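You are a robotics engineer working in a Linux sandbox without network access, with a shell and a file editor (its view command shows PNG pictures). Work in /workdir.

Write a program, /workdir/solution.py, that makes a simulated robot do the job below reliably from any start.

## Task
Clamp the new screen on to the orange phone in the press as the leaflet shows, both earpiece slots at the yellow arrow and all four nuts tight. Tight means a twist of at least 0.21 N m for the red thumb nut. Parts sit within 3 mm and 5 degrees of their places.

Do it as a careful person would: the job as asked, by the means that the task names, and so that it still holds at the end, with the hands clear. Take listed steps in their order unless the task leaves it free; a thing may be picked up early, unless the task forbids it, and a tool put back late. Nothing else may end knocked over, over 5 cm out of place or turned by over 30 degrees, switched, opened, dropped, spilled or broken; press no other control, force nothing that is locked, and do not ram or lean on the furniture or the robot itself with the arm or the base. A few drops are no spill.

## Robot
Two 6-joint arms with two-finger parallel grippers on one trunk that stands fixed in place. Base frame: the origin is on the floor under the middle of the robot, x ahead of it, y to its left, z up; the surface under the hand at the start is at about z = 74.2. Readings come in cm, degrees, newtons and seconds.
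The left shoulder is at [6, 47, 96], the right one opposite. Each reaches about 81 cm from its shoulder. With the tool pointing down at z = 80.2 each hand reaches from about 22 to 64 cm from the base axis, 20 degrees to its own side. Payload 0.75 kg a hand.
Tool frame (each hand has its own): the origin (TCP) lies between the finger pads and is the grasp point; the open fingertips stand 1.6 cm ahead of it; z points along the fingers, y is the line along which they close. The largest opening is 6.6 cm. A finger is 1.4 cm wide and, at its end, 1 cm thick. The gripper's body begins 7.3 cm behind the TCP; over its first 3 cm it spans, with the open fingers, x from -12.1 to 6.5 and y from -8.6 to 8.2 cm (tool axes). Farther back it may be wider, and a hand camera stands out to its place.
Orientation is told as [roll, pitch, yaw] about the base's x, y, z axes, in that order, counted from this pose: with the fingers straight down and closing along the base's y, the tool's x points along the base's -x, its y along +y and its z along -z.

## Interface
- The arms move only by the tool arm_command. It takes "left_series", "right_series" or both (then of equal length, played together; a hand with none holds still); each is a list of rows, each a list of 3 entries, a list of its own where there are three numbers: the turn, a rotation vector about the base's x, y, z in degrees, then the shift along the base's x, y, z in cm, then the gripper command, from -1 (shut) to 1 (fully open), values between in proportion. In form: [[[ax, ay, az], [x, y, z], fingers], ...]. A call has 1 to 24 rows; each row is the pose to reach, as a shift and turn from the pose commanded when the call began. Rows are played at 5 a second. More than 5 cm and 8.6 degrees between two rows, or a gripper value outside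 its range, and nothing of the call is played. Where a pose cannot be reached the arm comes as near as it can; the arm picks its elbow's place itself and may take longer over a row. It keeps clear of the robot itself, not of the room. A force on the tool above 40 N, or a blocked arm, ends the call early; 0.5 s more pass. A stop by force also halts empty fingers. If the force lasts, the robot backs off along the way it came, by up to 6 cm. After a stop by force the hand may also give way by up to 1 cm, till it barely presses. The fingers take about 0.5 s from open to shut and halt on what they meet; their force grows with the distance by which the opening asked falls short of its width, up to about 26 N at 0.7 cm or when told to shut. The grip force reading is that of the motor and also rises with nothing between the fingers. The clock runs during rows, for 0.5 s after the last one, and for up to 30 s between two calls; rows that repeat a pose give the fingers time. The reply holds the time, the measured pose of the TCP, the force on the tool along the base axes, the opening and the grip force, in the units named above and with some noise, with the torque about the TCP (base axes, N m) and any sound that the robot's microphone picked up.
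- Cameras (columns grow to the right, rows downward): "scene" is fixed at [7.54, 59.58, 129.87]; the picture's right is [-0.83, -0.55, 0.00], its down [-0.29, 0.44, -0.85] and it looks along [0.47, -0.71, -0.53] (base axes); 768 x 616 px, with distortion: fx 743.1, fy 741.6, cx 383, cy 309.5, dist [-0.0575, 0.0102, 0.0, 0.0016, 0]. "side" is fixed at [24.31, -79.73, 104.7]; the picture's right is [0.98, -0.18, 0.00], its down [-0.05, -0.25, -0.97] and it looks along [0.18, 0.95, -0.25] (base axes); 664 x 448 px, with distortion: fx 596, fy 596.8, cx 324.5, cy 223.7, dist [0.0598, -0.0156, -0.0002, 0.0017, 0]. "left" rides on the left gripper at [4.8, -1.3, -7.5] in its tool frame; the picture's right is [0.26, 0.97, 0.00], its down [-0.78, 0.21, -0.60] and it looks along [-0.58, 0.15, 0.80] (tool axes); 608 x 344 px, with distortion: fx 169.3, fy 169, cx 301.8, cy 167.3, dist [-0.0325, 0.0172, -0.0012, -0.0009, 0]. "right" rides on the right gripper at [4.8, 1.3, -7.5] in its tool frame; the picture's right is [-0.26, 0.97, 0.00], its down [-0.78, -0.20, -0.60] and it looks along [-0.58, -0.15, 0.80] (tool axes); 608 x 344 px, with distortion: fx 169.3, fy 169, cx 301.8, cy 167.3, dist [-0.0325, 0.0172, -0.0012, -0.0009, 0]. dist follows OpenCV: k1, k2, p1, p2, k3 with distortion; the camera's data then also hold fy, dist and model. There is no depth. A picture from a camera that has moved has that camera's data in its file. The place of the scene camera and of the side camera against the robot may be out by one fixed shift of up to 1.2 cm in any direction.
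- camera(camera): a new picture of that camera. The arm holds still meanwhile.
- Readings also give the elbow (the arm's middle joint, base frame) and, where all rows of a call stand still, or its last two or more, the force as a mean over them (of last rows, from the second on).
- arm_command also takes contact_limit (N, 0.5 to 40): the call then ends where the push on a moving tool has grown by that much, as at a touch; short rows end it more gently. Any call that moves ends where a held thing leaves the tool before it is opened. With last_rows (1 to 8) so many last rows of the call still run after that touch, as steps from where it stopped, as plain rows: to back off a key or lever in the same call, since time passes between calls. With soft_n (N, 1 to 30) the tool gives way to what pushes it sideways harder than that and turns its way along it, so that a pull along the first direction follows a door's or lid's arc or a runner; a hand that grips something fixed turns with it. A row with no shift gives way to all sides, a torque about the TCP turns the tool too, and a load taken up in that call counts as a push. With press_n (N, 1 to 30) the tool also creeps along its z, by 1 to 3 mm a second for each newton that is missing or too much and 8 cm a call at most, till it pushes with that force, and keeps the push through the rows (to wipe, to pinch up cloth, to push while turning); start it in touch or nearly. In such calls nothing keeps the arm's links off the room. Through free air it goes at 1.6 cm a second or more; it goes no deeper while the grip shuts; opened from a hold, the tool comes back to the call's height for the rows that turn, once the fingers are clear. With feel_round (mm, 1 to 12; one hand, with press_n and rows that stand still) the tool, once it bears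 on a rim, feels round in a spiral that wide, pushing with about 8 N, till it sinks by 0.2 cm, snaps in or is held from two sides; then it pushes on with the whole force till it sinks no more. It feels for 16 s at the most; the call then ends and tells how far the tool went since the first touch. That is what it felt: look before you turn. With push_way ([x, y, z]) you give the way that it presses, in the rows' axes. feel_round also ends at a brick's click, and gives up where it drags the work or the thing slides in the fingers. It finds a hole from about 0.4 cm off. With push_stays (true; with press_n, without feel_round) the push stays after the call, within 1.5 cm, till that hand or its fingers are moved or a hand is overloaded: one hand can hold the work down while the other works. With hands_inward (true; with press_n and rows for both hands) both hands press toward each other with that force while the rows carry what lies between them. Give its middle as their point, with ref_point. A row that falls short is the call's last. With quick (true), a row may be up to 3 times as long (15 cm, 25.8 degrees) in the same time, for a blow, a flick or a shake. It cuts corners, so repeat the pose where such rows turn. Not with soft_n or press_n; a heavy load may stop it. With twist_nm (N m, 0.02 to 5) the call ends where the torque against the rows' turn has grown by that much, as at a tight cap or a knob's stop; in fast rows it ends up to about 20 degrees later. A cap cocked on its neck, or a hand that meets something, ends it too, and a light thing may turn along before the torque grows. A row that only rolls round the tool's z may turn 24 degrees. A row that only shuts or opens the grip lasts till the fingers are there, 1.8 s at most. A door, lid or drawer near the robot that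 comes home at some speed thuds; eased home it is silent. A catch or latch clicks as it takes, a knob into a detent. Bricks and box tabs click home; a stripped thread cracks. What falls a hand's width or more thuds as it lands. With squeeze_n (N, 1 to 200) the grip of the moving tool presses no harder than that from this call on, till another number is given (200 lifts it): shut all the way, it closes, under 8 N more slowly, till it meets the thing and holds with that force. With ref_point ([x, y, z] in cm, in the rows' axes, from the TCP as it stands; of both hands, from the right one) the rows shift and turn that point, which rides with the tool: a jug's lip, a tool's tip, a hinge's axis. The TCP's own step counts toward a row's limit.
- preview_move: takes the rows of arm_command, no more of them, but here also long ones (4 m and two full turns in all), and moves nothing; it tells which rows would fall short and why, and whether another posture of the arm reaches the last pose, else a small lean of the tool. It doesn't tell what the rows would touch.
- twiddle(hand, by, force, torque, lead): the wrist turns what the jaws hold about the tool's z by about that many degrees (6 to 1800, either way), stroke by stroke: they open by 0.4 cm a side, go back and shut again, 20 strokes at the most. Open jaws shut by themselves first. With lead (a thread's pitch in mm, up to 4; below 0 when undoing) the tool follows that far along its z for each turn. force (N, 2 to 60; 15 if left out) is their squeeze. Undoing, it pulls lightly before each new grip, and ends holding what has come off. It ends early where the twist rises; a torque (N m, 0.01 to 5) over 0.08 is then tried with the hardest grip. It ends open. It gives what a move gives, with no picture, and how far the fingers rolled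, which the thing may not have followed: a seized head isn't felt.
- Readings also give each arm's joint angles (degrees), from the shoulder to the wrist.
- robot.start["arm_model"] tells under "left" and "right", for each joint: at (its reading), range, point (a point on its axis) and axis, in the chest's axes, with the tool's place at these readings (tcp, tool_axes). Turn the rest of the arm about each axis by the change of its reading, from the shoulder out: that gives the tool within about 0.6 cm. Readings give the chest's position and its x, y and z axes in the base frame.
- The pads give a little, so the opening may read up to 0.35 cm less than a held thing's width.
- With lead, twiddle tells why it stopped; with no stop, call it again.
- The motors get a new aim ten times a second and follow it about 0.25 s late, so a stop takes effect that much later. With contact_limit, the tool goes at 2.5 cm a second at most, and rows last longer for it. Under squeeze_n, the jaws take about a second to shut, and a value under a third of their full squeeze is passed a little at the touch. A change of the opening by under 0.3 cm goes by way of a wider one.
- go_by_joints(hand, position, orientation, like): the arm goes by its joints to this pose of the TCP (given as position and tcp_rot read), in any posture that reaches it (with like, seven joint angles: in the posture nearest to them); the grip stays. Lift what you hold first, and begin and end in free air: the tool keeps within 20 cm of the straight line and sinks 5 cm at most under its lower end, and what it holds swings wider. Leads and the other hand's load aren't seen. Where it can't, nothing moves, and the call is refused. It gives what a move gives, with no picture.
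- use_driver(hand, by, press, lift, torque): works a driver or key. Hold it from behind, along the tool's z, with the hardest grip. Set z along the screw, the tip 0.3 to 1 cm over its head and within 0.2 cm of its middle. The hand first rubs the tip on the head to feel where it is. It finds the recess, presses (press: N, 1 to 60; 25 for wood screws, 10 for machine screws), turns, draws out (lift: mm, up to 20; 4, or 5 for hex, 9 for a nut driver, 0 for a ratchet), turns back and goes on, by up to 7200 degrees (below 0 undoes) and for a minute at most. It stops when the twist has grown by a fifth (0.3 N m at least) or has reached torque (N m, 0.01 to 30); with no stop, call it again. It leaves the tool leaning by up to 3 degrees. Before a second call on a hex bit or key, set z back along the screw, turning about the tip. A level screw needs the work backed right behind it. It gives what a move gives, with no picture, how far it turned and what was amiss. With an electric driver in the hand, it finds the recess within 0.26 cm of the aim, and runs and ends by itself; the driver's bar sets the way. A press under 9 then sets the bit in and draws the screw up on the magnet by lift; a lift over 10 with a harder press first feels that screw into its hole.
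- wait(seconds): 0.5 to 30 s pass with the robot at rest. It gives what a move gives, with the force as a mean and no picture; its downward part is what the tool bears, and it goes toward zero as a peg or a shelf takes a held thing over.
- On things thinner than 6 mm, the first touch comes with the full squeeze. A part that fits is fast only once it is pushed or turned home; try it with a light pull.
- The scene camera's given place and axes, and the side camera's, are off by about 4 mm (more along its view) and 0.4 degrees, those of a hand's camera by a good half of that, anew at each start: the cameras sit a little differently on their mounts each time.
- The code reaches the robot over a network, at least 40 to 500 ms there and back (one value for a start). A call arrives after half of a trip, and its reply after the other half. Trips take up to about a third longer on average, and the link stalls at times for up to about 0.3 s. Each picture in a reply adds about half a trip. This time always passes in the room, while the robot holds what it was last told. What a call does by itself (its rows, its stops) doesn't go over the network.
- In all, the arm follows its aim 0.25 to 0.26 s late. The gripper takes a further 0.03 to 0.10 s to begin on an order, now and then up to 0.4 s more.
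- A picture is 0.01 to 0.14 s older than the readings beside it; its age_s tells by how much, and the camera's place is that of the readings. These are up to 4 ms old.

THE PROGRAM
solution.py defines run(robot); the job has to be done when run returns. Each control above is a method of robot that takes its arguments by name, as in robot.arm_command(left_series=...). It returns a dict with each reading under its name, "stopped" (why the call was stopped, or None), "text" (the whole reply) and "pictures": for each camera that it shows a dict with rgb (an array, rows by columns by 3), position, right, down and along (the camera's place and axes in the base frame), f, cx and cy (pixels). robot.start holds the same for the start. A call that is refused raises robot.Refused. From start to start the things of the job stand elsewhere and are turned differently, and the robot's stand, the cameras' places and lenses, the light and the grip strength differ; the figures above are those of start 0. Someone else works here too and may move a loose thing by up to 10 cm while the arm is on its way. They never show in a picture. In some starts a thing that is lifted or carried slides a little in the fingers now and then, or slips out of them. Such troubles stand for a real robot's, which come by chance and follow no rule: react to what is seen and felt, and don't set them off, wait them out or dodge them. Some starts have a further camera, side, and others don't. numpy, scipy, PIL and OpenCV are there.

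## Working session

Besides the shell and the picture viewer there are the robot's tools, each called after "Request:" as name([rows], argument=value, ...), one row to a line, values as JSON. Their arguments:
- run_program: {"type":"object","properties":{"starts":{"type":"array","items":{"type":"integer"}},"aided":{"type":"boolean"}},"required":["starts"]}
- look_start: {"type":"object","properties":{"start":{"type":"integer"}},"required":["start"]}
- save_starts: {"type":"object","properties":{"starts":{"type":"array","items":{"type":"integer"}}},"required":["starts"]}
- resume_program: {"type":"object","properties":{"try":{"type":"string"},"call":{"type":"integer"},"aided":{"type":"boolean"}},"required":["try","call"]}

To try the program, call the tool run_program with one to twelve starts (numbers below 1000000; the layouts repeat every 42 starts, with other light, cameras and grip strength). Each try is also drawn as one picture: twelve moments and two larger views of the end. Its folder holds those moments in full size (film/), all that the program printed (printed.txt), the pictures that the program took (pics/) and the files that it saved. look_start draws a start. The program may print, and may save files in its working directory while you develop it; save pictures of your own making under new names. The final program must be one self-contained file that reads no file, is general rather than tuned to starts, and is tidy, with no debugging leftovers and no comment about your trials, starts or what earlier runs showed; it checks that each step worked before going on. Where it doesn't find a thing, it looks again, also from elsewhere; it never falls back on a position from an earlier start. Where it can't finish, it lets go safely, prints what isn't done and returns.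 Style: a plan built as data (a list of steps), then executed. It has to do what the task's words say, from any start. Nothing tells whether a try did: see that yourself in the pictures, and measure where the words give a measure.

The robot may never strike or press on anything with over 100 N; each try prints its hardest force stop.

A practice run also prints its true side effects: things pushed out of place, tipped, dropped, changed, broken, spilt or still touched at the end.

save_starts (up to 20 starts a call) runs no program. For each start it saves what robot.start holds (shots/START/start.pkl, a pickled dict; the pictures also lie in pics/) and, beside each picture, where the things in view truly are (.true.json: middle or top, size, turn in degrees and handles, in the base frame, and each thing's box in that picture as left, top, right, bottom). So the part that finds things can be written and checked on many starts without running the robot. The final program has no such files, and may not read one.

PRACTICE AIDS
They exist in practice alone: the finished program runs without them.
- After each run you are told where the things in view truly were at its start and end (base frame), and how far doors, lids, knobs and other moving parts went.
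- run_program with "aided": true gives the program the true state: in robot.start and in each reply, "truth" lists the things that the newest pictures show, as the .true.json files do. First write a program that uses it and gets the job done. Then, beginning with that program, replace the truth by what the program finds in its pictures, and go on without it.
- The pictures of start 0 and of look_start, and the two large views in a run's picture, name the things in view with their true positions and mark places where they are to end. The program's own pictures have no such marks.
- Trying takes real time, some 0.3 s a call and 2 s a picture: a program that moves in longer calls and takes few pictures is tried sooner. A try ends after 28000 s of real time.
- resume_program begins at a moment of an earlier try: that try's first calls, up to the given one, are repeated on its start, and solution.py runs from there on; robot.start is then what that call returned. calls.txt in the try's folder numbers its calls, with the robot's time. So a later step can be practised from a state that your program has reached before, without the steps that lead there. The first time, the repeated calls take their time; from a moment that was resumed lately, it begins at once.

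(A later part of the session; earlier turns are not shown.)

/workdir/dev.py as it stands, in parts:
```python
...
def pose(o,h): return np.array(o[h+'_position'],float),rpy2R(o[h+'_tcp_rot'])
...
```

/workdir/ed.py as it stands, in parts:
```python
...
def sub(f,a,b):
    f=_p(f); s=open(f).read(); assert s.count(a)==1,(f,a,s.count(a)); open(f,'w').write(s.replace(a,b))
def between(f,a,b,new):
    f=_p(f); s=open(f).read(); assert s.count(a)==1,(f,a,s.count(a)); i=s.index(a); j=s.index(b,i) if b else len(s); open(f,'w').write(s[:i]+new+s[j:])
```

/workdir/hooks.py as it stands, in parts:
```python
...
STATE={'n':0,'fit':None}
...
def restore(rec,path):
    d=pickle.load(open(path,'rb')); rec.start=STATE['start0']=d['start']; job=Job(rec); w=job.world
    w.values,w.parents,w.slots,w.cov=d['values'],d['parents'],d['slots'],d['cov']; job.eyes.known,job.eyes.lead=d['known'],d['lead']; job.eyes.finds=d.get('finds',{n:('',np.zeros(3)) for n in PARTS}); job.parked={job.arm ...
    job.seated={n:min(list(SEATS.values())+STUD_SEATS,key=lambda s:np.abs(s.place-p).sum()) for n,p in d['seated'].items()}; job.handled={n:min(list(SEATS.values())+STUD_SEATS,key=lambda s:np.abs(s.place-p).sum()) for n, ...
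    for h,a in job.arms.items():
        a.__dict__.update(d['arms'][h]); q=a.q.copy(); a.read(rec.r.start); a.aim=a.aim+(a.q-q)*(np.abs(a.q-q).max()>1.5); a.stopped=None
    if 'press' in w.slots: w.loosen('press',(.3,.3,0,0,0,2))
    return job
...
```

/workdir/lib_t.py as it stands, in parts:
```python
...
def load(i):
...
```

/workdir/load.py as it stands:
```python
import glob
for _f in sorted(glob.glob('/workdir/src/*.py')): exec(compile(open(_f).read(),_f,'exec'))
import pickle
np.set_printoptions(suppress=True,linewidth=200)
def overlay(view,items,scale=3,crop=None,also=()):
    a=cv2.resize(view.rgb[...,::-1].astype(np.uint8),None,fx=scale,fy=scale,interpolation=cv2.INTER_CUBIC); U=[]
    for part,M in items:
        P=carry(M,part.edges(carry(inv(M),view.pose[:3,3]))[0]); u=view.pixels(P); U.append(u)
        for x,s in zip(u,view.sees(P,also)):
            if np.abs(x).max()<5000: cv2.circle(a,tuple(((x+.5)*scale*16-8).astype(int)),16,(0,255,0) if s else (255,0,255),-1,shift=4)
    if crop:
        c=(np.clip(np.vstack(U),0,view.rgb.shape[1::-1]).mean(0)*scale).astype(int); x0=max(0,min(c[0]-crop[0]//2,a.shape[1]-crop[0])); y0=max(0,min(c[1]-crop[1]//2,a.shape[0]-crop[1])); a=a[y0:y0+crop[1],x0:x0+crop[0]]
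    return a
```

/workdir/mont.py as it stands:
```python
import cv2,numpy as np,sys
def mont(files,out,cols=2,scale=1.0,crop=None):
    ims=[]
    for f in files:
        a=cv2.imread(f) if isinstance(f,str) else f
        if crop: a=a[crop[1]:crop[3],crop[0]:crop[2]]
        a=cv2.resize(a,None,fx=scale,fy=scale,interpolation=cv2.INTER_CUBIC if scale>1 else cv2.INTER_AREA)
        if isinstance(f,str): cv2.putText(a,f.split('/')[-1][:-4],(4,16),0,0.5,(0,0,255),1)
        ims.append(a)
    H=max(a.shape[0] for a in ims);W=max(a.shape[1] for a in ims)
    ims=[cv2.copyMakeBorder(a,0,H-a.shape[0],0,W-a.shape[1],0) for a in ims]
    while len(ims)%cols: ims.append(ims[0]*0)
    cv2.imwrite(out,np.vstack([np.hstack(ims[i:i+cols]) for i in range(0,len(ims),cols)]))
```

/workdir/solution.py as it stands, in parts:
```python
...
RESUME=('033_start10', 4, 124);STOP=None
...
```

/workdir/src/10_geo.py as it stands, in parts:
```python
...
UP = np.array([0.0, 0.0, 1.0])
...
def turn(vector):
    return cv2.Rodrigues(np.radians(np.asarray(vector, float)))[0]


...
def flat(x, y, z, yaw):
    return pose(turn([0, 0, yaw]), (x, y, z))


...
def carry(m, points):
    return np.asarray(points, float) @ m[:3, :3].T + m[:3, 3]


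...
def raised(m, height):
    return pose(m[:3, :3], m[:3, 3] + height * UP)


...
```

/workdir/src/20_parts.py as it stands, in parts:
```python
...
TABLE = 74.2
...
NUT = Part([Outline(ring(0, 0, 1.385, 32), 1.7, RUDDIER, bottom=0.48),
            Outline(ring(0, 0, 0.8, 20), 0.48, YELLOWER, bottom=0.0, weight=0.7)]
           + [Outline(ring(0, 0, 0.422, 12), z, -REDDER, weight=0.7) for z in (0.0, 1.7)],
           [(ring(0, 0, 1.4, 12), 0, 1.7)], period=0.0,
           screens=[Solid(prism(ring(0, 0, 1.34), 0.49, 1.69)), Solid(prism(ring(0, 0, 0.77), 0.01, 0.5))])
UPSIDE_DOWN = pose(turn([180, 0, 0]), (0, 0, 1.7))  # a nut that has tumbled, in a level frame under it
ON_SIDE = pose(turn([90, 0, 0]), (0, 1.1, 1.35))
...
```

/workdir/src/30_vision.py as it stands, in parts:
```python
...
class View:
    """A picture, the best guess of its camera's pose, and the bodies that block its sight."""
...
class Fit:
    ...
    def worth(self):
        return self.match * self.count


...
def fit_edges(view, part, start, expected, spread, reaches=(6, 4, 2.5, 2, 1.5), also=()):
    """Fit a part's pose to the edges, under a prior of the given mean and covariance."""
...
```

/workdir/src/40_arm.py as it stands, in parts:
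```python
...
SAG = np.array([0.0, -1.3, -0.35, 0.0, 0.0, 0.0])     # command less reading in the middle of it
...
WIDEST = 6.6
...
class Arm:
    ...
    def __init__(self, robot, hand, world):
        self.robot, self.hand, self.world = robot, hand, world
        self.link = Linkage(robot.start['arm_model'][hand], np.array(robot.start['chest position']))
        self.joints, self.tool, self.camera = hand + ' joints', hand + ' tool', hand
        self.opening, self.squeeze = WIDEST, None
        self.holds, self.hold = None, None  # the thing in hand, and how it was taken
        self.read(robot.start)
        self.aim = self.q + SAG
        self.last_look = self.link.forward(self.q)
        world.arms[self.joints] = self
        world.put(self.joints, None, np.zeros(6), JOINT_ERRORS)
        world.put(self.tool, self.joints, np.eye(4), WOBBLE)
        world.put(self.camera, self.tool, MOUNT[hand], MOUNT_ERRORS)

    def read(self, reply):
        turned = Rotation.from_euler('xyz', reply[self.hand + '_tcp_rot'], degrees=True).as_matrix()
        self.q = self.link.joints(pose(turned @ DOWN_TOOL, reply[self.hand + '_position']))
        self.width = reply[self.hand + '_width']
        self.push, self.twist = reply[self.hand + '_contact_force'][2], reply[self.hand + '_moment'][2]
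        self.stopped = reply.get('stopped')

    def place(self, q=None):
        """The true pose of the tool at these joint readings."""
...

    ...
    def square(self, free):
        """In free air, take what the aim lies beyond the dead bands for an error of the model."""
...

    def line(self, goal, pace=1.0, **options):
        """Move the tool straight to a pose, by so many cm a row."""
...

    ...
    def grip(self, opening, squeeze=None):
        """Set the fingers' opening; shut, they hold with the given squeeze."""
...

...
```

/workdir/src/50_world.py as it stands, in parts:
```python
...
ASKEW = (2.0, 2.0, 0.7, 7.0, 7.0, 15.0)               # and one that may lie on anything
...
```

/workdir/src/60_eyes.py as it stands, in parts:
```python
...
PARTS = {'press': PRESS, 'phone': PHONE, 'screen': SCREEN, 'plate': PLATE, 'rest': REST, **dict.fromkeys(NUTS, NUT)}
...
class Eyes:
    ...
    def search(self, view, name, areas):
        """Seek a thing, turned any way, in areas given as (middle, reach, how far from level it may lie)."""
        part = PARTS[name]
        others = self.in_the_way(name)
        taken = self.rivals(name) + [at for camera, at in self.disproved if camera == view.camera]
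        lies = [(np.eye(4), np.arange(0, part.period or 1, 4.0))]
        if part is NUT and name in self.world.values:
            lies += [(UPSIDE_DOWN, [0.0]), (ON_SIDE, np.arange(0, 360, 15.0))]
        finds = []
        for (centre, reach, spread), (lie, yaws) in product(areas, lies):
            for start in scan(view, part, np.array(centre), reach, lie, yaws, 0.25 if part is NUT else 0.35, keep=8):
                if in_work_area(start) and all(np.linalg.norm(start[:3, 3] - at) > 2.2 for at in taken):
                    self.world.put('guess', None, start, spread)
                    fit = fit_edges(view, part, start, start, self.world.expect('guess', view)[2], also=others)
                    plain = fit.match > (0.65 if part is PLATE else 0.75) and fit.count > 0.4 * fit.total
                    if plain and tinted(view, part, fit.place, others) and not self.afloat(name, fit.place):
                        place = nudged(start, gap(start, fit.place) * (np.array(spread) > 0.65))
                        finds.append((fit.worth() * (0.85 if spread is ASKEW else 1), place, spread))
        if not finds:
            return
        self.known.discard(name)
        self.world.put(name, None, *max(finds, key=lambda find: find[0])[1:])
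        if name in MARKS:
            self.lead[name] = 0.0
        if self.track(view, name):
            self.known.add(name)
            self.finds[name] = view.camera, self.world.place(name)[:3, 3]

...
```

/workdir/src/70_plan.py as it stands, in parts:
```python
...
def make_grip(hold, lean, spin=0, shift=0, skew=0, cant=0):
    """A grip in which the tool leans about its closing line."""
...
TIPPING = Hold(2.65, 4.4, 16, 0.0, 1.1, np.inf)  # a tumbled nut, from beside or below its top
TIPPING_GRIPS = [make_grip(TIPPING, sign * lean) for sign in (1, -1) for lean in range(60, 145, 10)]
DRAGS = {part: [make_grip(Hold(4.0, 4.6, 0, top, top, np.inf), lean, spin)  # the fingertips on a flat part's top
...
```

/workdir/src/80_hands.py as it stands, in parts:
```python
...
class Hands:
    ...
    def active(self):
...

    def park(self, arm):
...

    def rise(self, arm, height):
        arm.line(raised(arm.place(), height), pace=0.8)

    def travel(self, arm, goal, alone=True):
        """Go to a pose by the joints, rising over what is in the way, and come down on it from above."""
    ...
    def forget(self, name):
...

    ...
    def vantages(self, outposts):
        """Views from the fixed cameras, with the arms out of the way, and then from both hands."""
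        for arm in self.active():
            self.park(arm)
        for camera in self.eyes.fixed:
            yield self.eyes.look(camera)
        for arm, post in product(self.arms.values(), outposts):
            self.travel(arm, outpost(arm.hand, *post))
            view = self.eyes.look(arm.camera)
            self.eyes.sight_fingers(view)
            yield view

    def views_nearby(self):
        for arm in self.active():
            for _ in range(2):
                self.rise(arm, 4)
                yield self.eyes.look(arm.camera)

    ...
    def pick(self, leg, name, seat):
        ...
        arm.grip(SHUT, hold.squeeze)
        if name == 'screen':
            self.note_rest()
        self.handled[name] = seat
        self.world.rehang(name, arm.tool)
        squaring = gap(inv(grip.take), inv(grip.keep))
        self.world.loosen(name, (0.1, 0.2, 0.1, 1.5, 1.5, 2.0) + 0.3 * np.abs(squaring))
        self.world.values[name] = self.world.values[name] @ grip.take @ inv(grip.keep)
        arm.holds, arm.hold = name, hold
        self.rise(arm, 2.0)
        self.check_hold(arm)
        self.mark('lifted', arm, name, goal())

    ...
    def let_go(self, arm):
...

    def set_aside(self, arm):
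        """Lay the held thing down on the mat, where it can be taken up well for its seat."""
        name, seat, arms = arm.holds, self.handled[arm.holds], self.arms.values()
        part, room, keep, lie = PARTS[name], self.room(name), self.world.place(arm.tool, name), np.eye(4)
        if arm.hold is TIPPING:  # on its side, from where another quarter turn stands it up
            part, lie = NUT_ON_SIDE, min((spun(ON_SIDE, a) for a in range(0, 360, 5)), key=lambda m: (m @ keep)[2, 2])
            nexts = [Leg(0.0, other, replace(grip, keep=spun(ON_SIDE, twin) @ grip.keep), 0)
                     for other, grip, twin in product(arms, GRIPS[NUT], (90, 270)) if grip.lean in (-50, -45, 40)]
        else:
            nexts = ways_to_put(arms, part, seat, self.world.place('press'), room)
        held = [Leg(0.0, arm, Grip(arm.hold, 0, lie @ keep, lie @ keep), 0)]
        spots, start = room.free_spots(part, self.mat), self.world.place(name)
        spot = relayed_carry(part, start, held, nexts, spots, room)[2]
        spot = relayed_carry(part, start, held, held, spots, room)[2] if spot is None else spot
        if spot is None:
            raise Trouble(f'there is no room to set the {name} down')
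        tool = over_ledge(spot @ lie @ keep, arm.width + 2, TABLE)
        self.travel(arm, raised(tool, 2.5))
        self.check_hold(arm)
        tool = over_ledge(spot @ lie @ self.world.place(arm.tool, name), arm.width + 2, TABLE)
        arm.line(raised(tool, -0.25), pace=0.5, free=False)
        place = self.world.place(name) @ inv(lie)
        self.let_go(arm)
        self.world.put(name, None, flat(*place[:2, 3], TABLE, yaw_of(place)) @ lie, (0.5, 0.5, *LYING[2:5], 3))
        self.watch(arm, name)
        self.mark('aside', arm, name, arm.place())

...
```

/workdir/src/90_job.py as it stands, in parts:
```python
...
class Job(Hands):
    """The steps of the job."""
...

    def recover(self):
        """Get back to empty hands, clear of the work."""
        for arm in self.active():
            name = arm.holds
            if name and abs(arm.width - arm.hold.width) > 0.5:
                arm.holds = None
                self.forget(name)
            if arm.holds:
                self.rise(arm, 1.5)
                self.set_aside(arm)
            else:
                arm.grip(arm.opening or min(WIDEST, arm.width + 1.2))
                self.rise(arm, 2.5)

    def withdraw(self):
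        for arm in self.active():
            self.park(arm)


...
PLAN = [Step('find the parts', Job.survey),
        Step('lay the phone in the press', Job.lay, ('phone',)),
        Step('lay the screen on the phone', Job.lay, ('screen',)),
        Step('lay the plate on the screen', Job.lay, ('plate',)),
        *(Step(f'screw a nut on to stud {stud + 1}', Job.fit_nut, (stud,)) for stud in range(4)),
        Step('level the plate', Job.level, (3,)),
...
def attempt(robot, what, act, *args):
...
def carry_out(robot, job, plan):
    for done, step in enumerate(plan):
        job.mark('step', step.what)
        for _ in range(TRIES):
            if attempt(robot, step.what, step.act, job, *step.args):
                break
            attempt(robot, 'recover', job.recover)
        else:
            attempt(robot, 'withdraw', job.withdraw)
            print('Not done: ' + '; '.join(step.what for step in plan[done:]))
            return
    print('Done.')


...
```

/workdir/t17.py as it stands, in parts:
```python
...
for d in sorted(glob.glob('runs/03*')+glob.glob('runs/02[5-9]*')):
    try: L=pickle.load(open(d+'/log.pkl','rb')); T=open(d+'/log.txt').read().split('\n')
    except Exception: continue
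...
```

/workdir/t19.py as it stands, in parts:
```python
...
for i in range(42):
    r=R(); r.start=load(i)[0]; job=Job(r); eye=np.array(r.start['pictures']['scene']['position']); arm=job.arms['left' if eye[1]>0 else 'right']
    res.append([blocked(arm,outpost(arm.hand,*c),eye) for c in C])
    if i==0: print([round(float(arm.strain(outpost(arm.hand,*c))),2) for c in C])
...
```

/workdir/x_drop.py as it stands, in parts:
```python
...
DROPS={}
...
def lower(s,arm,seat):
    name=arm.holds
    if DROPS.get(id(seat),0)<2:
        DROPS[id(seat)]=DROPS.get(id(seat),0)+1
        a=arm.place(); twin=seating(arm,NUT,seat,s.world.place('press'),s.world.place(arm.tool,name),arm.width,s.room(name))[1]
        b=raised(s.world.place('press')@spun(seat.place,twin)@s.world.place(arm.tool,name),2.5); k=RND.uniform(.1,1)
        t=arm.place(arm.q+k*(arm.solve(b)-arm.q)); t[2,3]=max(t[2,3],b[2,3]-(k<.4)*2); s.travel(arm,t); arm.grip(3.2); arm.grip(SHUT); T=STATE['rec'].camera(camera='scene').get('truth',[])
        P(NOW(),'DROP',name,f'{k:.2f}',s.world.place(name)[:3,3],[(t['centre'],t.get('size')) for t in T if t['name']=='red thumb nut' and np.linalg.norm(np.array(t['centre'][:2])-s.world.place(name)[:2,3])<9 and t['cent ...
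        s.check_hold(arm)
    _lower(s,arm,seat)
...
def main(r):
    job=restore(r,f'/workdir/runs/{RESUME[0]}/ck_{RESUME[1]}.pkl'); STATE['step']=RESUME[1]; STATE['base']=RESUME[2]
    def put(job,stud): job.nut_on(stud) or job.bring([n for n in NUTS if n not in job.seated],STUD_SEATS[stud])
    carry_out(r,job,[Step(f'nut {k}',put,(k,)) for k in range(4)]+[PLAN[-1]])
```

View /workdir/v.png

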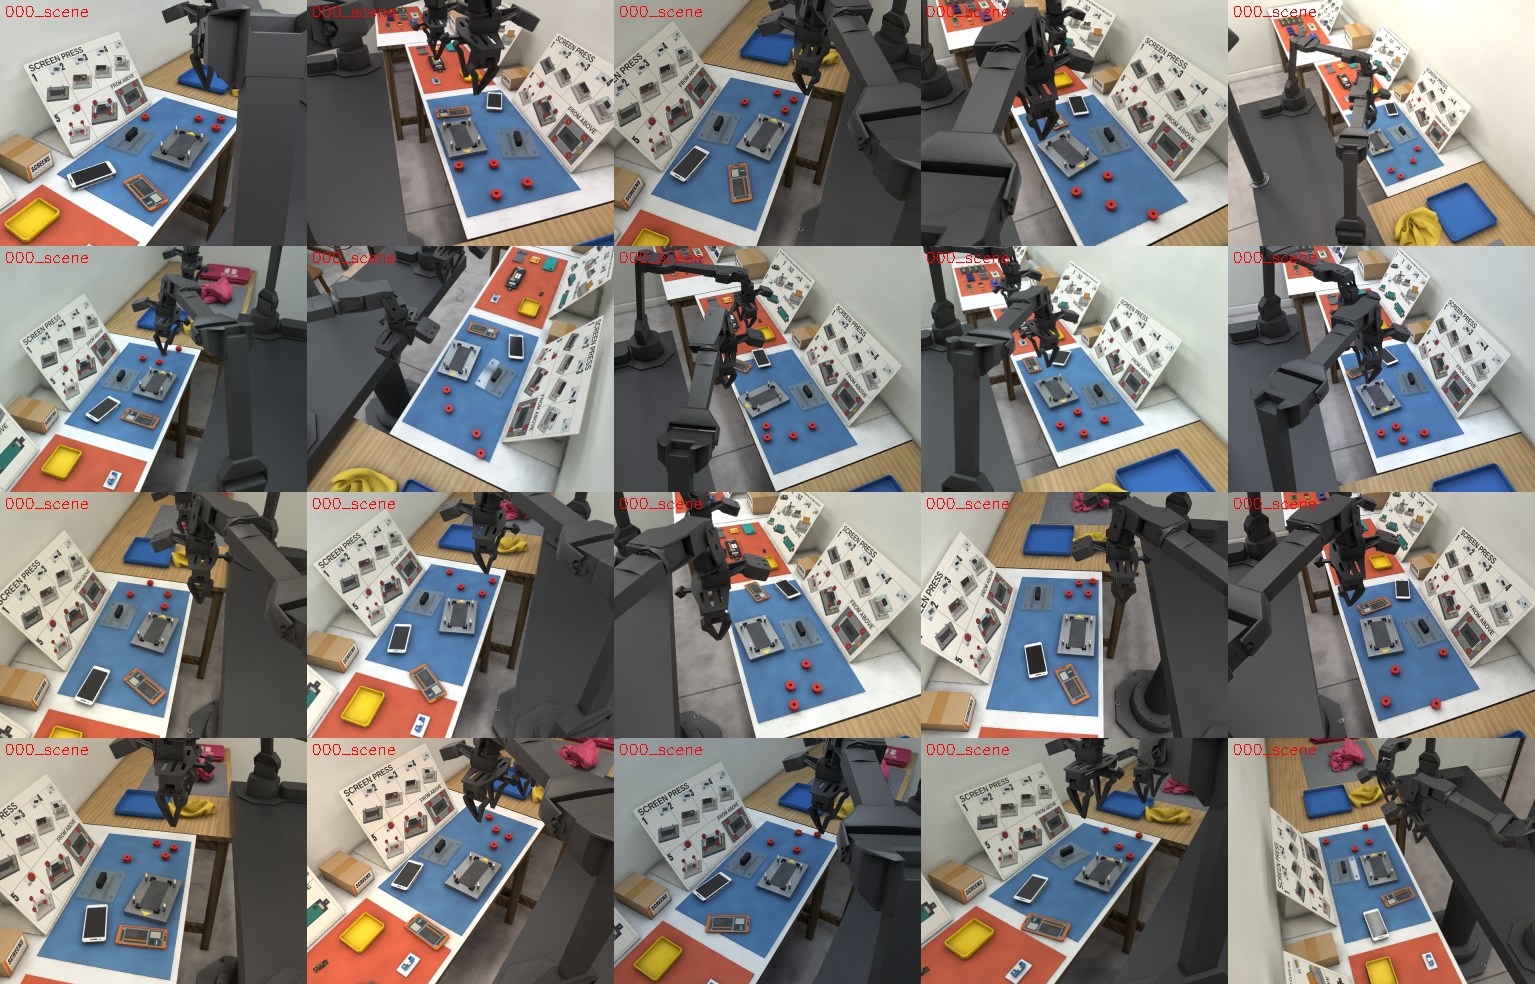

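```bash
cd /workdir; cat > e.py <<'E'
from ed import *
sub('40_arm.py',"""        self.aim = self.q + SAG
        self.last_look""","""        self.aim = self.q + SAG
        self.first, self.fetched = self.q, self.q  # the readings at the start, and where it last took a thing
        self.last_look""")
sub('80_hands.py',"""        for arm in self.active():
            self.park(arm)
        for camera in self.eyes.fixed:""","""        self.stand_back()
        for camera in self.eyes.fixed:""")
sub('80_hands.py',"""    def rise(self, arm, height):""","""    def stand_back(self):
        \"\"\"Bring the arms to where they began, which leaves the fixed cameras a free view.\"\"\"
        away = [arm for arm in self.arms.values() if np.abs(arm.q - arm.first).max() > 3]
        for arm in away:
            self.park(arm)
        for arm in away:
            self.travel(arm, arm.place(arm.first), alone=False)

    def rise(self, arm, height):""")
sub('80_hands.py',"""            for _ in range(2):
                self.rise(arm, 4)
                yield""","""            while arm.place()[2, 3] < TABLE + 13 and not arm.stopped:
                self.rise(arm, 4)
                yield""")
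sub('80_hands.py',"arm.holds, arm.hold = name, hold\n","arm.holds, arm.hold, arm.fetched = name, hold, arm.q\n")
sub('80_hands.py',"""    def set_aside(self, arm):""","""    def put_back(self, arm):
        \"\"\"Leave the held thing where it was taken.\"\"\"
        self.travel(arm, raised(arm.place(arm.fetched), 2.5))
        arm.line(arm.place(arm.fetched), pace=0.5, free=False)
        self.forget(self.let_go(arm))

    def set_aside(self, arm):""")
between('90_job.py',"    def recover(self):","    def withdraw(self):","""    def recover(self, blindly):
        \"\"\"Get back to empty hands, clear of the work.\"\"\"
        for arm in self.active():
            name = arm.holds
            if name and abs(arm.width - arm.hold.width) > 0.5:
                arm.holds = None
                self.forget(name)
            if arm.holds:
                self.rise(arm, 1.5)
                (self.put_back if blindly else self.set_aside)(arm)
            else:
                arm.grip(arm.opening or min(WIDEST, arm.width + 1.2))
                self.rise(arm, 2.5)

""")
sub('90_job.py',"""            attempt(robot, 'recover', job.recover)
""","""            any(attempt(robot, 'recover', job.recover, blindly) for blindly in (False, True, True))
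""")
sub('70_plan.py',"[make_grip(TIPPING, sign * lean) for sign in (1, -1) for lean in range(60, 145, 10)]","[make_grip(TIPPING, lean) for lean in range(-140, 131, 10) if abs(lean) >= 60]")
sub('60_eyes.py',"""                        finds.append((fit.worth() * (0.85 if spread is ASKEW else 1), place, spread))""","""                        odds = (0.85 if spread is ASKEW else 1) * (0.93 if start[2, 2] < 0.5 else 1)
                        finds.append((odds * fit.worth() / fit.total, place, spread))""")
E
python e.py; python - <<'E'
s=open('/workdir/x_drop.py').read()
s=s.replace("if DROPS.get(id(seat),0)<2:","if PARTS[name] is NUT and DROPS.get(id(seat),0)<2:")
s=s.replace("""    job=restore(r,f'/workdir/runs/{RESUME[0]}/ck_{RESUME[1]}.pkl'); STATE['step']=RESUME[1]; STATE['base']=RESUME[2]
""","    job=Job(r)\n").replace("carry_out(r,job,[Step","carry_out(r,job,PLAN[:4]+[Step")
open('/workdir/x_drop.py','w').write(s)
E
python build.py dev x_drop.py
```

```text
(no output)
```

Request:
run_program(starts=[12,14], aided=true)

```text
start 12: the program ran to its end; ended at 856 s after 398 calls; force stops 0; side effects: none; picture: runs/035_start12/film.png
truly, at the start (base frame, cm): screen press middle [39.3, 6.9, 76.5], turned -86.0 degrees; orange phone middle [41.3, 25.5, 74.6], turned 4.0 degrees; new phone screen middle [57.1, 22.2, 75.6], turned 108.0 degrees; clear press plate middle [55.0, 5.3, 76.0], turned -99.0 degrees; red thumb nut middle [40.8, -7.6, 75.0], turned -81.0 degrees; red thumb nut middle [56.9, -18.0, 75.0], turned -165.0 degrees; red thumb nut middle [44.8, -13.9, 75.0], turned 171.0 degrees; red thumb nut middle [60.7, -23.4, 75.0], turned -139.0 degrees; screen rest middle [57.1, 22.2, 74.8], turned -72.0 degrees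; yellow cloth middle [33.2, -49.7, 75.8]; new port board middle [39.0, 47.0, 75.6], turned 0.0 degrees
truly, at the end (base frame, cm): screen press middle [39.3, 6.9, 76.5], turned -86.0 degrees; orange phone middle [39.2, 6.9, 76.4], turned -86.0 degrees; new phone screen middle [39.2, 6.9, 76.8], turned -86.0 degrees; clear press plate middle [39.3, 6.9, 78.9], turned -86.0 degrees; red thumb nut middle [44.0, 2.2, 79.6], turned -36.0 degrees; red thumb nut middle [34.5, 11.6, 79.6], turned -79.0 degrees; red thumb nut middle [48.2, -2.5, 75.5], turned 12.0 degrees; red thumb nut middle [50.6, -4.4, 75.4], turned 23.0 degrees; yellow cloth middle [33.2, -49.7, 75.8]; new port board middle [39.0, 47.0, 75.6], turned 0.0 degrees; board rest middle [39.0, 47.0, 74.8], turned -90.0 degrees; yellow scrap tray middle [55.5, 47.0, 75.1], turned -90.0 degrees; blue tray middle [55.5, -50.5, 75.5], turned -90.0 degrees; screen rest middle [57.1, 22.2, 74.8], turned -72.0 degrees; burnt port board middle [58.0, 60.0, 74.4], turned -10.0 degrees
the nut 2 is not in the hand
the nut 1 is not in the hand
the nut 4 is not in the hand
the nut 3 is not in the hand
the nut 3 is not where it was
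the nut 3 is not where it was
the nut 4 is not where it was
the nut 4 is not where it was
the nut 4 is not where it was
the nut 4 is not where it was
the nut 2 is out of reach
the nut 2 is out of reach
the nut 2 is out of reach
the nut 2 is out of reach
the nut 2 is out of reach
the nut 2 is out of reach
the nut 2 is out of reach
the nut 2 is out of reach
Not done: nut 2; nut 3; take the hands away

start 14: the program ran to its end; ended at 934 s after 425 calls; force stops 0; side effects: none; picture: runs/035_start14/film.png
truly, at the start (base frame, cm): screen press middle [45.3, 11.9, 76.5], turned -169.0 degrees; orange phone middle [41.7, 35.7, 74.6], turned 129.0 degrees; new phone screen middle [52.7, 35.4, 75.6], turned 86.0 degrees; clear press plate middle [62.7, 8.0, 76.0], turned -89.0 degrees; red thumb nut middle [41.4, -1.1, 75.0], turned -1.0 degrees; red thumb nut middle [39.9, -5.9, 75.0], turned 59.0 degrees; red thumb nut middle [48.9, -8.5, 75.0], turned 69.0 degrees; red thumb nut middle [57.3, -7.1, 75.0], turned -162.0 degrees; screen rest middle [52.7, 35.4, 74.8], turned -94.0 degrees; new port board middle [44.0, 52.0, 75.6], turned 0.0 degrees; board rest middle [44.0, 52.0, 74.8], turned -90.0 degrees; yellow scrap tray middle [60.5, 52.0, 75.1], turned -90.0 degrees; screen carton middle [80.0, 40.0, 77.0], turned -88.0 degrees; burnt port board middle [63.0, 65.0, 74.4], turned -10.0 degrees; press leaflet middle [79.9, 9.1, 87.3], turned -90.0 degrees
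truly, at the end (base frame, cm): screen press middle [45.3, 11.9, 76.5], turned -169.0 degrees; orange phone middle [45.3, 11.9, 76.4], turned -169.0 degrees; new phone screen middle [45.3, 11.9, 76.8], turned -169.0 degrees; clear press plate middle [45.3, 11.9, 78.9], turned 11.0 degrees; red thumb nut middle [41.2, 6.7, 79.6], turned 8.0 degrees; red thumb nut middle [45.9, 34.0, 75.5], turned -21.0 degrees; red thumb nut middle [49.4, 17.1, 79.6], turned -61.0 degrees; red thumb nut middle [66.3, 1.6, 75.5], turned 125.0 degrees; yellow cloth middle [38.2, -44.7, 75.8]; new port board middle [44.0, 52.0, 75.6], turned 0.0 degrees; board rest middle [44.0, 52.0, 74.8], turned -90.0 degrees; screen rest middle [52.7, 35.4, 74.8], turned -94.0 degrees; blue tray middle [60.5, -45.5, 75.5], turned -90.0 degrees; yellow scrap tray middle [60.5, 52.0, 75.1], turned -90.0 degrees
the nut 3 is not in the hand
the nut 3 is not in the hand
the nut 2 is not in the hand
the nut 4 is not in the hand
the nut 1 is not in the hand
the nut 1 is not in the hand
the nut 2 is not where it was
the nut 2 is not where it was
the nut 2 is not where it was
the nut 2 is not where it was
the nut 2 is not where it was
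the nut 2 is not where it was
Not done: nut 2; nut 3; take the hands away
```

```bash
cd /workdir; for s in 12 14; do echo == $s; W=200 ./lg 035_start$s | sed -n '/CHECKPOINT 4/,$p' | grep -v 'align\|hover\|lifted\|seated\|plate FAIL\|press FAIL\|REGAIN\|CHECKP' | sed 's/ miss \[[^]]*\]//; s/ skew.*//; s/, \[2.8, 2.8, 1.7\]//g; s/ w [0-9.]* Fz [-0-9.]*//; s/  */ /g' | uniq -f3 | head -64 | cut -c1-150; done
```

```text
== 12
#99 t=178 route nut 2 [ 45.04 -14.22 74.21] yaw 5 cost 0.67 right lean 15
#109 t=195 down nut 2 tips [0.3 0.29] z 0.01 tilt 0.0
#118 t=212 DROP nut 2 0.50 [45.69 -5.73 81.12] [([40.8, -7.6, 75.0]), ([48.2, -2.5, 75.5])]
#118 t=212 TROUBLE nut 0 : the nut 2 is not in the hand
 v37 right nut 2 FAIL 0.55 26/50 0.00
#126 t=240 route nut 1 [40.99 -7.73 74.21] yaw 0 cost 0.69 right lean 15
#135 t=266 down nut 1 tips [0.3 0.29] z 0.01 tilt 0.0
#143 t=277 DROP nut 1 0.11 [41.47 -6.48 79.25] [([41.1, -6.4, 75.0]), ([48.2, -2.5, 75.5])]
#143 t=277 TROUBLE nut 0 : the nut 1 is not in the hand
#147 t=282 route nut 1 [41.42 -6.61 74.2 ] yaw 5 cost 0.70 right lean 15
#154 t=306 down nut 1 tips [0.38 0.4 ] z -0.00 tilt 0.0
#171 t=329 left nut 1 tips [3.63 3.54] in press [ 5.08 4.36 4.44 -1.2 -0.37 -59.63]
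#171 t=329 route nut 4 [ 57.43 -18.25 74.21] yaw 6 cost 1.28 right lean 25
#181 t=344 down nut 4 tips [0.25 0.24] z 0.01 tilt 0.0
#190 t=358 DROP nut 4 0.80 [41.59 6.79 81.31] [([44.0, 2.2, 79.6])]
#190 t=358 TROUBLE nut 1 : the nut 4 is not in the hand
#199 t=386 route nut 3 [ 61.25 -23.51 74.2 ] yaw -0 cost 1.28 right lean 25
 v58 right nut 2 FAIL 0.71 46/70 0.00
#209 t=416 down nut 3 tips [0.2 0.21] z 0.00 tilt 0.0
#218 t=433 DROP nut 3 0.49 [51.53 -3.69 81.88] [([48.2, -2.5, 75.5]), ([50.6, -4.4, 75.4])]
#218 t=433 TROUBLE nut 1 : the nut 3 is not in the hand
#222 t=438 route nut 3 [50.96 -4.73 75. ] yaw -5 cost 2.68 right lean 25
 v63 right nut 4 FAIL 0.35 13/55 0.00
 v65 right nut 3 FAIL 0.50 24/50 0.00
 v65 right nut 3 FAIL 0.53 25/50 0.00
#231 t=465 TROUBLE nut 1 : the nut 3 is not where it was
#243 t=501 route nut 3 [50.88 -4.48 74.2 ] yaw -2 cost 1.96 right lean 25
 v71 right nut 3 FAIL 0.47 22/50 0.00
 v71 right nut 3 FAIL 0.49 23/50 0.00
#248 t=516 TROUBLE nut 1 : the nut 3 is not where it was
#281 t=638 route nut 4 [54.53 8.04 75.55] yaw 3 cost 10.99 relay left lean 120
 v85 left nut 4 FAIL 0.42 20/46 0.00
 v85 left nut 4 FAIL 0.34 21/60 0.00
#285 t=652 TROUBLE nut 1 : the nut 4 is not where it was
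#289 t=657 route nut 4 [54.62 6.94 74.88] yaw -0 cost 0.84 left lean 20
 v87 left nut 3 FAIL 0.53 24/63 0.00
 v89 left nut 4 FAIL 0.53 25/50 0.00
#298 t=677 down nut 4 tips [0.22 0.33] z 0.58 tilt 7.2
#310 t=697 jiggle nut 4 tips [0.35 0.36] z 4.76 tilt 0.5
 v93 left nut 4 FAIL 0.43 14/44 0.00
 v93 left nut 4 FAIL 0.46 15/44 0.00
#312 t=702 TROUBLE nut 1 : the nut 4 is not where it was
 v94 left nut 4 FAIL 0.46 15/44 0.00
#317 t=709 TROUBLE recover : the nut 4 is not where it was
#327 t=728 route nut 4 [53.81 7.05 75.55] yaw 78 cost 11.31 relay left lean -110
#336 t=747 down nut 4 tips [0.8 0.8] z 1.35 tilt 90.0
 v101 left nut 4 FAIL 0.57 33/66 0.00
 v101 left nut 4 FAIL 0.78 53/70 0.00
#347 t=766 TROUBLE nut 1 : the nut 4 is not where it was
#351 t=770 route nut 4 [47.59 19.04 75.55] yaw 159 cost 2.60 left lean 40
 v103 left nut 1 FAIL 0.43 27/60 0.00
#364 t=799 down nut 4 tips [0.37 0.34] z 1.36 tilt 90.0
#381 t=828 left nut 4 tips [3.9 3.86] in press [ -5.09 -4.47 4.42 -0.07 0.61 120.13]
#381 t=828 route nut 2 [48.94 -3.36 75.53] yaw -168 cost inf left lean -50
#381 t=828 TROUBLE nut 2 : the nut 2 is out of reach
#383 t=832 route nut 2 [48.94 -3.36 75.53] yaw -168 cost inf left lean -50
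#383 t=832 TROUBLE nut 2 : the nut 2 is out of reach
#385 t=834 route nut 2 [48.94 -3.36 75.53] yaw -168 cost inf left lean -50
#385 t=834 TROUBLE nut 2 : the nut 2 is out of reach
#387 t=838 route nut 2 [48.94 -3.36 75.53] yaw -168 cost inf left lean -50
#387 t=838 TROUBLE nut 2 : the nut 2 is out of reach
#389 t=841 route nut 2 [48.94 -3.36 75.53] yaw -168 cost inf left lean -50
#389 t=841 TROUBLE nut 2 : the nut 2 is out of reach
#391 t=844 route nut 2 [48.94 -3.36 75.53] yaw -168 cost inf left lean -50
== 14
#97 t=208 route nut 3 [41.36 -1.13 74.2 ] yaw -3 cost 0.33 left lean 10
#108 t=234 down nut 3 tips [0.27 0.25] z -0.01 tilt 0.0
#116 t=247 DROP nut 3 0.50 [41.36 2.67 81.69] [([41.6, 2.6, 75.0]), ([39.9, -5.9, 75.0])]
#116 t=247 TROUBLE nut 0 : the nut 3 is not in the hand
#120 t=253 route nut 3 [41.56 2.62 74.2 ] yaw -4 cost 0.13 left lean 5
#129 t=278 down nut 3 tips [0.41 0.42] z -0.01 tilt 0.0
#138 t=294 DROP nut 3 0.11 [41.05 3.19 79.2 ] [([41.3, 3.0, 75.0])]
#138 t=294 TROUBLE nut 0 : the nut 3 is not in the hand
#142 t=300 route nut 3 [41.2 3.1 74.2] yaw 2 cost 0.75 left lean 5
#149 t=320 down nut 3 tips [0.38 0.38] z -0.01 tilt 0.0
#165 t=346 left nut 3 tips [3.76 3.65] in press [ 5.09 4.33 4.38 -0.7 0.01 -91.17]
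#165 t=346 route nut 2 [39.87 -6.02 74.19] yaw -7 cost 0.84 left lean 20
#175 t=372 down nut 2 tips [0.36 0.37] z -0.01 tilt 0.0
#185 t=396 DROP nut 2 0.80 [48.78 13.03 81.07] []
#185 t=396 TROUBLE nut 1 : the nut 2 is not in the hand
#193 t=422 route nut 4 [48.94 -8.56 74.21] yaw -2 cost 2.35 relay right lean 5
#203 t=454 down nut 4 tips [0.13 0.13] z 0.01 tilt 0.0
#214 t=472 aside nut 4 tips [3.45 3.52] z -0.00 tilt 0.0
#214 t=472 route nut 4 [37.93 0.14 74.2 ] yaw -105 cost 0.12 left lean 5
#226 t=499 down nut 4 tips [0.24 0.22] z -0.03 tilt 0.0
#235 t=515 DROP nut 4 0.49 [44.03 8.05 81.27] [([41.2, 6.7, 79.6]), ([44.2, 7.9, 78.9])]
#235 t=515 TROUBLE nut 1 : the nut 4 is not in the hand
#239 t=521 route nut 4 [44.13 8.19 77.55] yaw 4 cost 1.67 left lean 10
#247 t=547 down nut 4 tips [0.48 0.47] z 3.50 tilt 2.1
#263 t=580 left nut 4 tips [3.49 3.47] in press [ -4.99 -4.51 4.42 -0.51 -0.88 -92.31]
#263 t=580 route nut 1 [57.48 -7.01 74.21] yaw 3 cost 3.64 right lean -40
#274 t=604 down nut 1 tips [0.33 0.31] z 0.02 tilt 0.0
#282 t=619 DROP nut 1 0.69 [53.18 4.07 81.44] [([53.0, 3.8, 75.0])]
#282 t=619 TROUBLE nut 2 : the nut 1 is not in the hand
#290 t=645 route nut 1 [53.16 3.95 74.2 ] yaw 1 cost 2.06 left lean 15
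#302 t=676 down nut 1 tips [0.23 0.23] z -0.00 tilt 0.0
#311 t=694 DROP nut 1 0.25 [52.63 4.9 79.42] []
#311 t=694 TROUBLE nut 2 : the nut 1 is not in the hand
 v91 scene nut 1 FAIL 0.87 45/54 0.00
#320 t=718 route nut 2 [62.28 15.3 75.9 ] yaw -2 cost 11.10 relay left lean 130
 v93 left nut 1 FAIL 0.52 31/60 0.00
#334 t=758 down nut 2 tips [0.55 0.52] z 1.72 tilt 0.0
 v98 left nut 2 FAIL 0.50 21/63 0.00
#337 t=763 TROUBLE nut 2 : the nut 2 is not where it was
#345 t=784 aside nut 2 tips [0.59 0.65] z 1.35 tilt 90.0
#345 t=784 route nut 2 [57.89 27.11 75.55] yaw 90 cost 10.83 relay left lean 120
#354 t=798 down nut 2 tips [0.77 0.78] z 1.35 tilt 90.0
#365 t=816 aside nut 2 tips [0.86 0.85] z 1.35 tilt 90.0
#365 t=816 route nut 2 [46.19 34.9 75.55] yaw -112 cost 3.46 left lean 40
 v109 left nut 2 FAIL 0.43 20/50 0.00
 v109 left nut 2 FAIL 0.50 23/50 0.00
#375 t=835 TROUBLE nut 2 : the nut 2 is not where it was
#379 t=841 route nut 2 [46.29 35.24 75.47] yaw -20 cost 3.47 left lean 40
 v113 left nut 2 FAIL 0.41 19/50 0.00
 v113 left nut 2 FAIL 0.45 21/50 0.00
#386 t=856 TROUBLE nut 2 : the nut 2 is not where it was
#390 t=862 route nut 2 [46.3 35.29 75.41] yaw -21 cost 3.47 left lean 40
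 v117 left nut 2 FAIL 0.43 20/50 0.00
 v117 left nut 2 FAIL 0.50 23/50 0.00
#398 t=879 TROUBLE nut 2 : the nut 2 is not where it was
#402 t=886 route nut 2 [46.32 35.3 75.41] yaw -21 cost 3.49 left lean 40
 v121 left nut 2 FAIL 0.47 22/50 0.00
 v121 left nut 2 FAIL 0.43 20/50 0.00
#411 t=904 TROUBLE nut 2 : the nut 2 is not where it was
#415 t=910 route nut 2 [46.31 35.26 75.47] yaw -21 cost 3.57 left lean 40
 v125 left nut 2 FAIL 0.34 16/50 0.00
 v125 left nut 2 FAIL 0.37 17/50 0.00
#422 t=924 TROUBLE nut 2 : the nut 2 is not where it was
```

```bash
cd /workdir; grep -H 'TROUBLE.*\(left the tool\|not in the hand\|hangs too low\)' runs/0[12]*/log.txt runs/03[0-3]*/log.txt | sed 's/runs\///; s/\/log.txt//; s/TROUBLE//; s/stopped: stopped in//; s/; the comm.*//; s/the held thing//' | cut -c1-140; python - <<'E'
from mont import mont
import glob
fs=[glob.glob(f'/workdir/runs/035_start{s}/{p}*')[0] for s,p in ((14,'fail_109_nut2'),(14,'fail_098_nut2'),(12,'fail_065_nut3'),(12,'fail_089_nut4'),(12,'fail_101_nut4'),(12,'fail_058_nut2'))]
mont(fs,'/workdir/v.png',2,0.62)
E
```

```text
018_start3:#46 t=103  lay the phone in the press : the left arm was  row 4 (left hand):  left the tool
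018_start3:#67 t=131  lay the phone in the press : the left arm was  row 4 (left hand):  left the tool
019_start2:#182 t=696  screw a nut on to stud 4 : the right arm was  row 1 (right hand):  left the tool
025_start29:#121 t=246  lay the screen on the phone : the left arm was  row 23 (left hand):  left the tool
026_start29:#114 t=221  lay the screen on the phone : the left arm was  row 1 (left hand):  left the tool
026_start8:#607 t=1076  tighten the nuts crosswise : the left arm was  row 3 (left hand):  left the tool
026_start8:#632 t=1126  recover : the left arm was  row 2 (left hand):  left the tool
026_start8:#654 t=1166  recover : the nut 2 is not in the hand
027_start8:#160 t=289  screw a nut on to stud 1 : the left arm was  row 13 (left hand):  left the tool
027_start8:#554 t=996  tighten the nuts crosswise : the left arm was  row 3 (left hand):  left the tool
028_start1:#81 t=155  lay the screen on the phone : the left arm was  row 11 (left hand):  left the tool
028_start1:#113 t=214  lay the screen on the phone : the screen is not in the hand
028_start1:#145 t=286  lay the screen on the phone : the screen is not in the hand
028_start1:#445 t=930  screw a nut on to stud 4 : the nut 3 hangs too low in the fingers
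028_start1:#448 t=936  recover : the nut 3 hangs too low in the fingers
028_start6:#33 t=65  lay the phone in the press : the phone is not in the hand
029_start1:#55 t=121  lay the screen on the phone : the left arm was  row 14 (left hand):  left the tool
032_start11:#42 t=96  lay the phone in the press : the left arm was  row 4 (left hand):  left the tool
032_start11:#584 t=1096  screw a nut on to stud 4 : the nut 3 is not in the hand
032_start28:#72 t=159  lay the screen on the phone : the left arm was  row 1 (left hand):  left the tool
032_start5:#272 t=559  screw a nut on to stud 2 : the right arm was  row 6 (right hand):  left the tool
033_start11:#79 t=150  lay the screen on the phone : the left arm was  row 20 (left hand):  left the tool
033_start11:#547 t=964  screw a nut on to stud 4 : the left arm was  row 20 (left hand):  left the tool
033_start28:#79 t=168  lay the screen on the phone : the left arm was  row 12 (left hand):  left the tool
033_start28:#410 t=780  screw a nut on to stud 4 : the nut 1 is not in the hand
033_start39:#324 t=613  screw a nut on to stud 2 : the left arm was  row 7 (left hand):  left the tool
```

View /workdir/v.png

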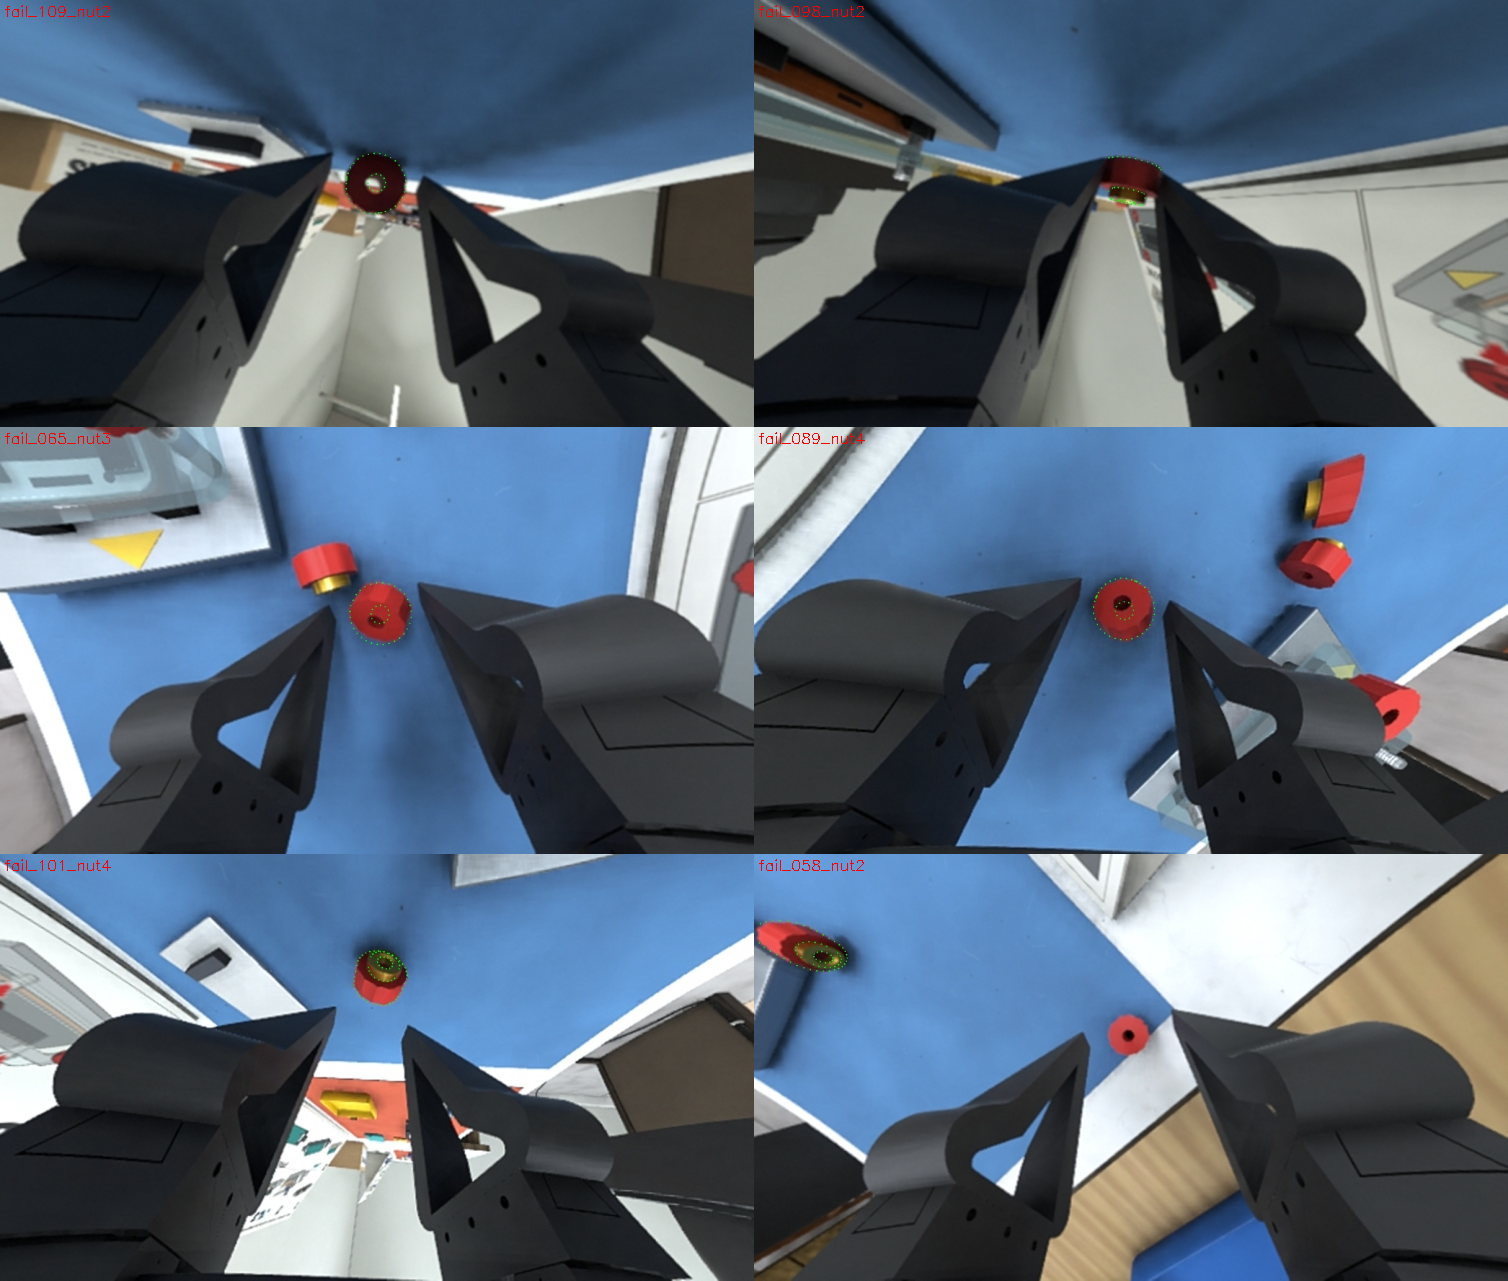

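```bash
cd /workdir; cat > t20.py <<'E'
from load import *
import json
def view_of(run,n):
    L=pickle.load(open(f'runs/{run}/log.pkl','rb')); k=0
    cams=[i for i,(nm,kw,o) in enumerate(L) if nm=='camera']
    T=open(f'runs/{run}/log.txt').read(); import re
    drops=[int(m) for m in re.findall(r'#(\d+) t=\d+ DROP',T)]
    cams=[i for i in cams if i not in drops]; i=cams[n-1]
    f=glob.glob(f'runs/{run}/pics/{i:03d}_*.png')[0]; j=json.load(open(f[:-4]+'.json')); j['rgb']=cv2.imread(f)[...,::-1]; v=View(j); h=L[i][1]['camera']
    return v,f
def best(v,px,d,lies):
    ray=np.r_[(np.array(px)-v.centre)/v.focal,1]; c=carry(v.pose,ray*d); out=[]
    for nm,lie in lies:
      for yaw in range(0,360,20):
        p=flat(0,0,0,yaw)@lie; p[:3,3]+=c-carry(p,.85*UP)
        ft=fit_edges(v,NUT,p,p,np.diag(np.square([.6,.6,.6,3,3,10.])),(8,6,4,2.5,2,1.5)); out.append((ft.match,nm,yaw,ft))
    return [max((o for o in out if o[1]==nm),key=lambda o:o[0]) for nm,_ in lies]
if __name__=='__main__':
  CANT=pose(turn([38.7,0,0])); ims=[]
  for run,n,px,d in (('035_start14',109,(303,148),9.5),('035_start14',98,(304,145),8.6),('035_start12',65,(307,150),9.5),('035_start12',89,(298,146),9.5),('035_start12',101,(307,100),11.5),('035_start14',113,(303,148),9.5)):
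    v,f=view_of(run,n); r=best(v,px,d,[('up',np.eye(4)),('side',ON_SIDE),('down',UPSIDE_DOWN),('cant',CANT)]); print(f[5:],[(o[1],round(o[0],2),o[3].count,o[3].total) for o in r])
    v.rgb=255*(v.rgb/255)**.6; ims.append(overlay(v,[(NUT,max(r,key=lambda o:o[0])[3].place)],7,(420,420)))
  cv2.imwrite('v.png',np.vstack([np.hstack(ims[:3]),np.hstack(ims[3:])]))
E
python t20.py
```

```text
035_start14/pics/375_left.png [('up', np.float64(0.59), 31, 59), ('side', np.float64(0.37), 19, 52), ('down', np.float64(0.81), 49, 64), ('cant', np.float64(0.41), 22, 63)]
035_start14/pics/337_left.png [('up', np.float64(0.19), 9, 50), ('side', np.float64(0.3), 18, 63), ('down', np.float64(0.19), 12, 70), ('cant', np.float64(0.21), 10, 50)]Traceback (most recent call last):
  File "/workdir/t20.py", line 21, in <module>
    v,f=view_of(run,n); r=best(v,px,d,[('up',np.eye(4)),('side',ON_SIDE),('down',UPSIDE_DOWN),('cant',CANT)]); print(f[5:],[(o[1],round(o[0],2),o[3].count,o[3].total) for o in r])
        ~~~~~~~^^^^^^^
  File "/workdir/t20.py", line 9, in view_of
    f=glob.glob(f'runs/{run}/pics/{i:03d}_*.png')[0]; j=json.load(open(f[:-4]+'.json')); j['rgb']=cv2.imread(f)[...,::-1]; v=View(j); h=L[i][1]['camera']
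      ~~~~~~~~~~~~~~~~~~~~~~~~~~~~~~~~~~~~~~~~~~~^^^
IndexError: list index out of range
```

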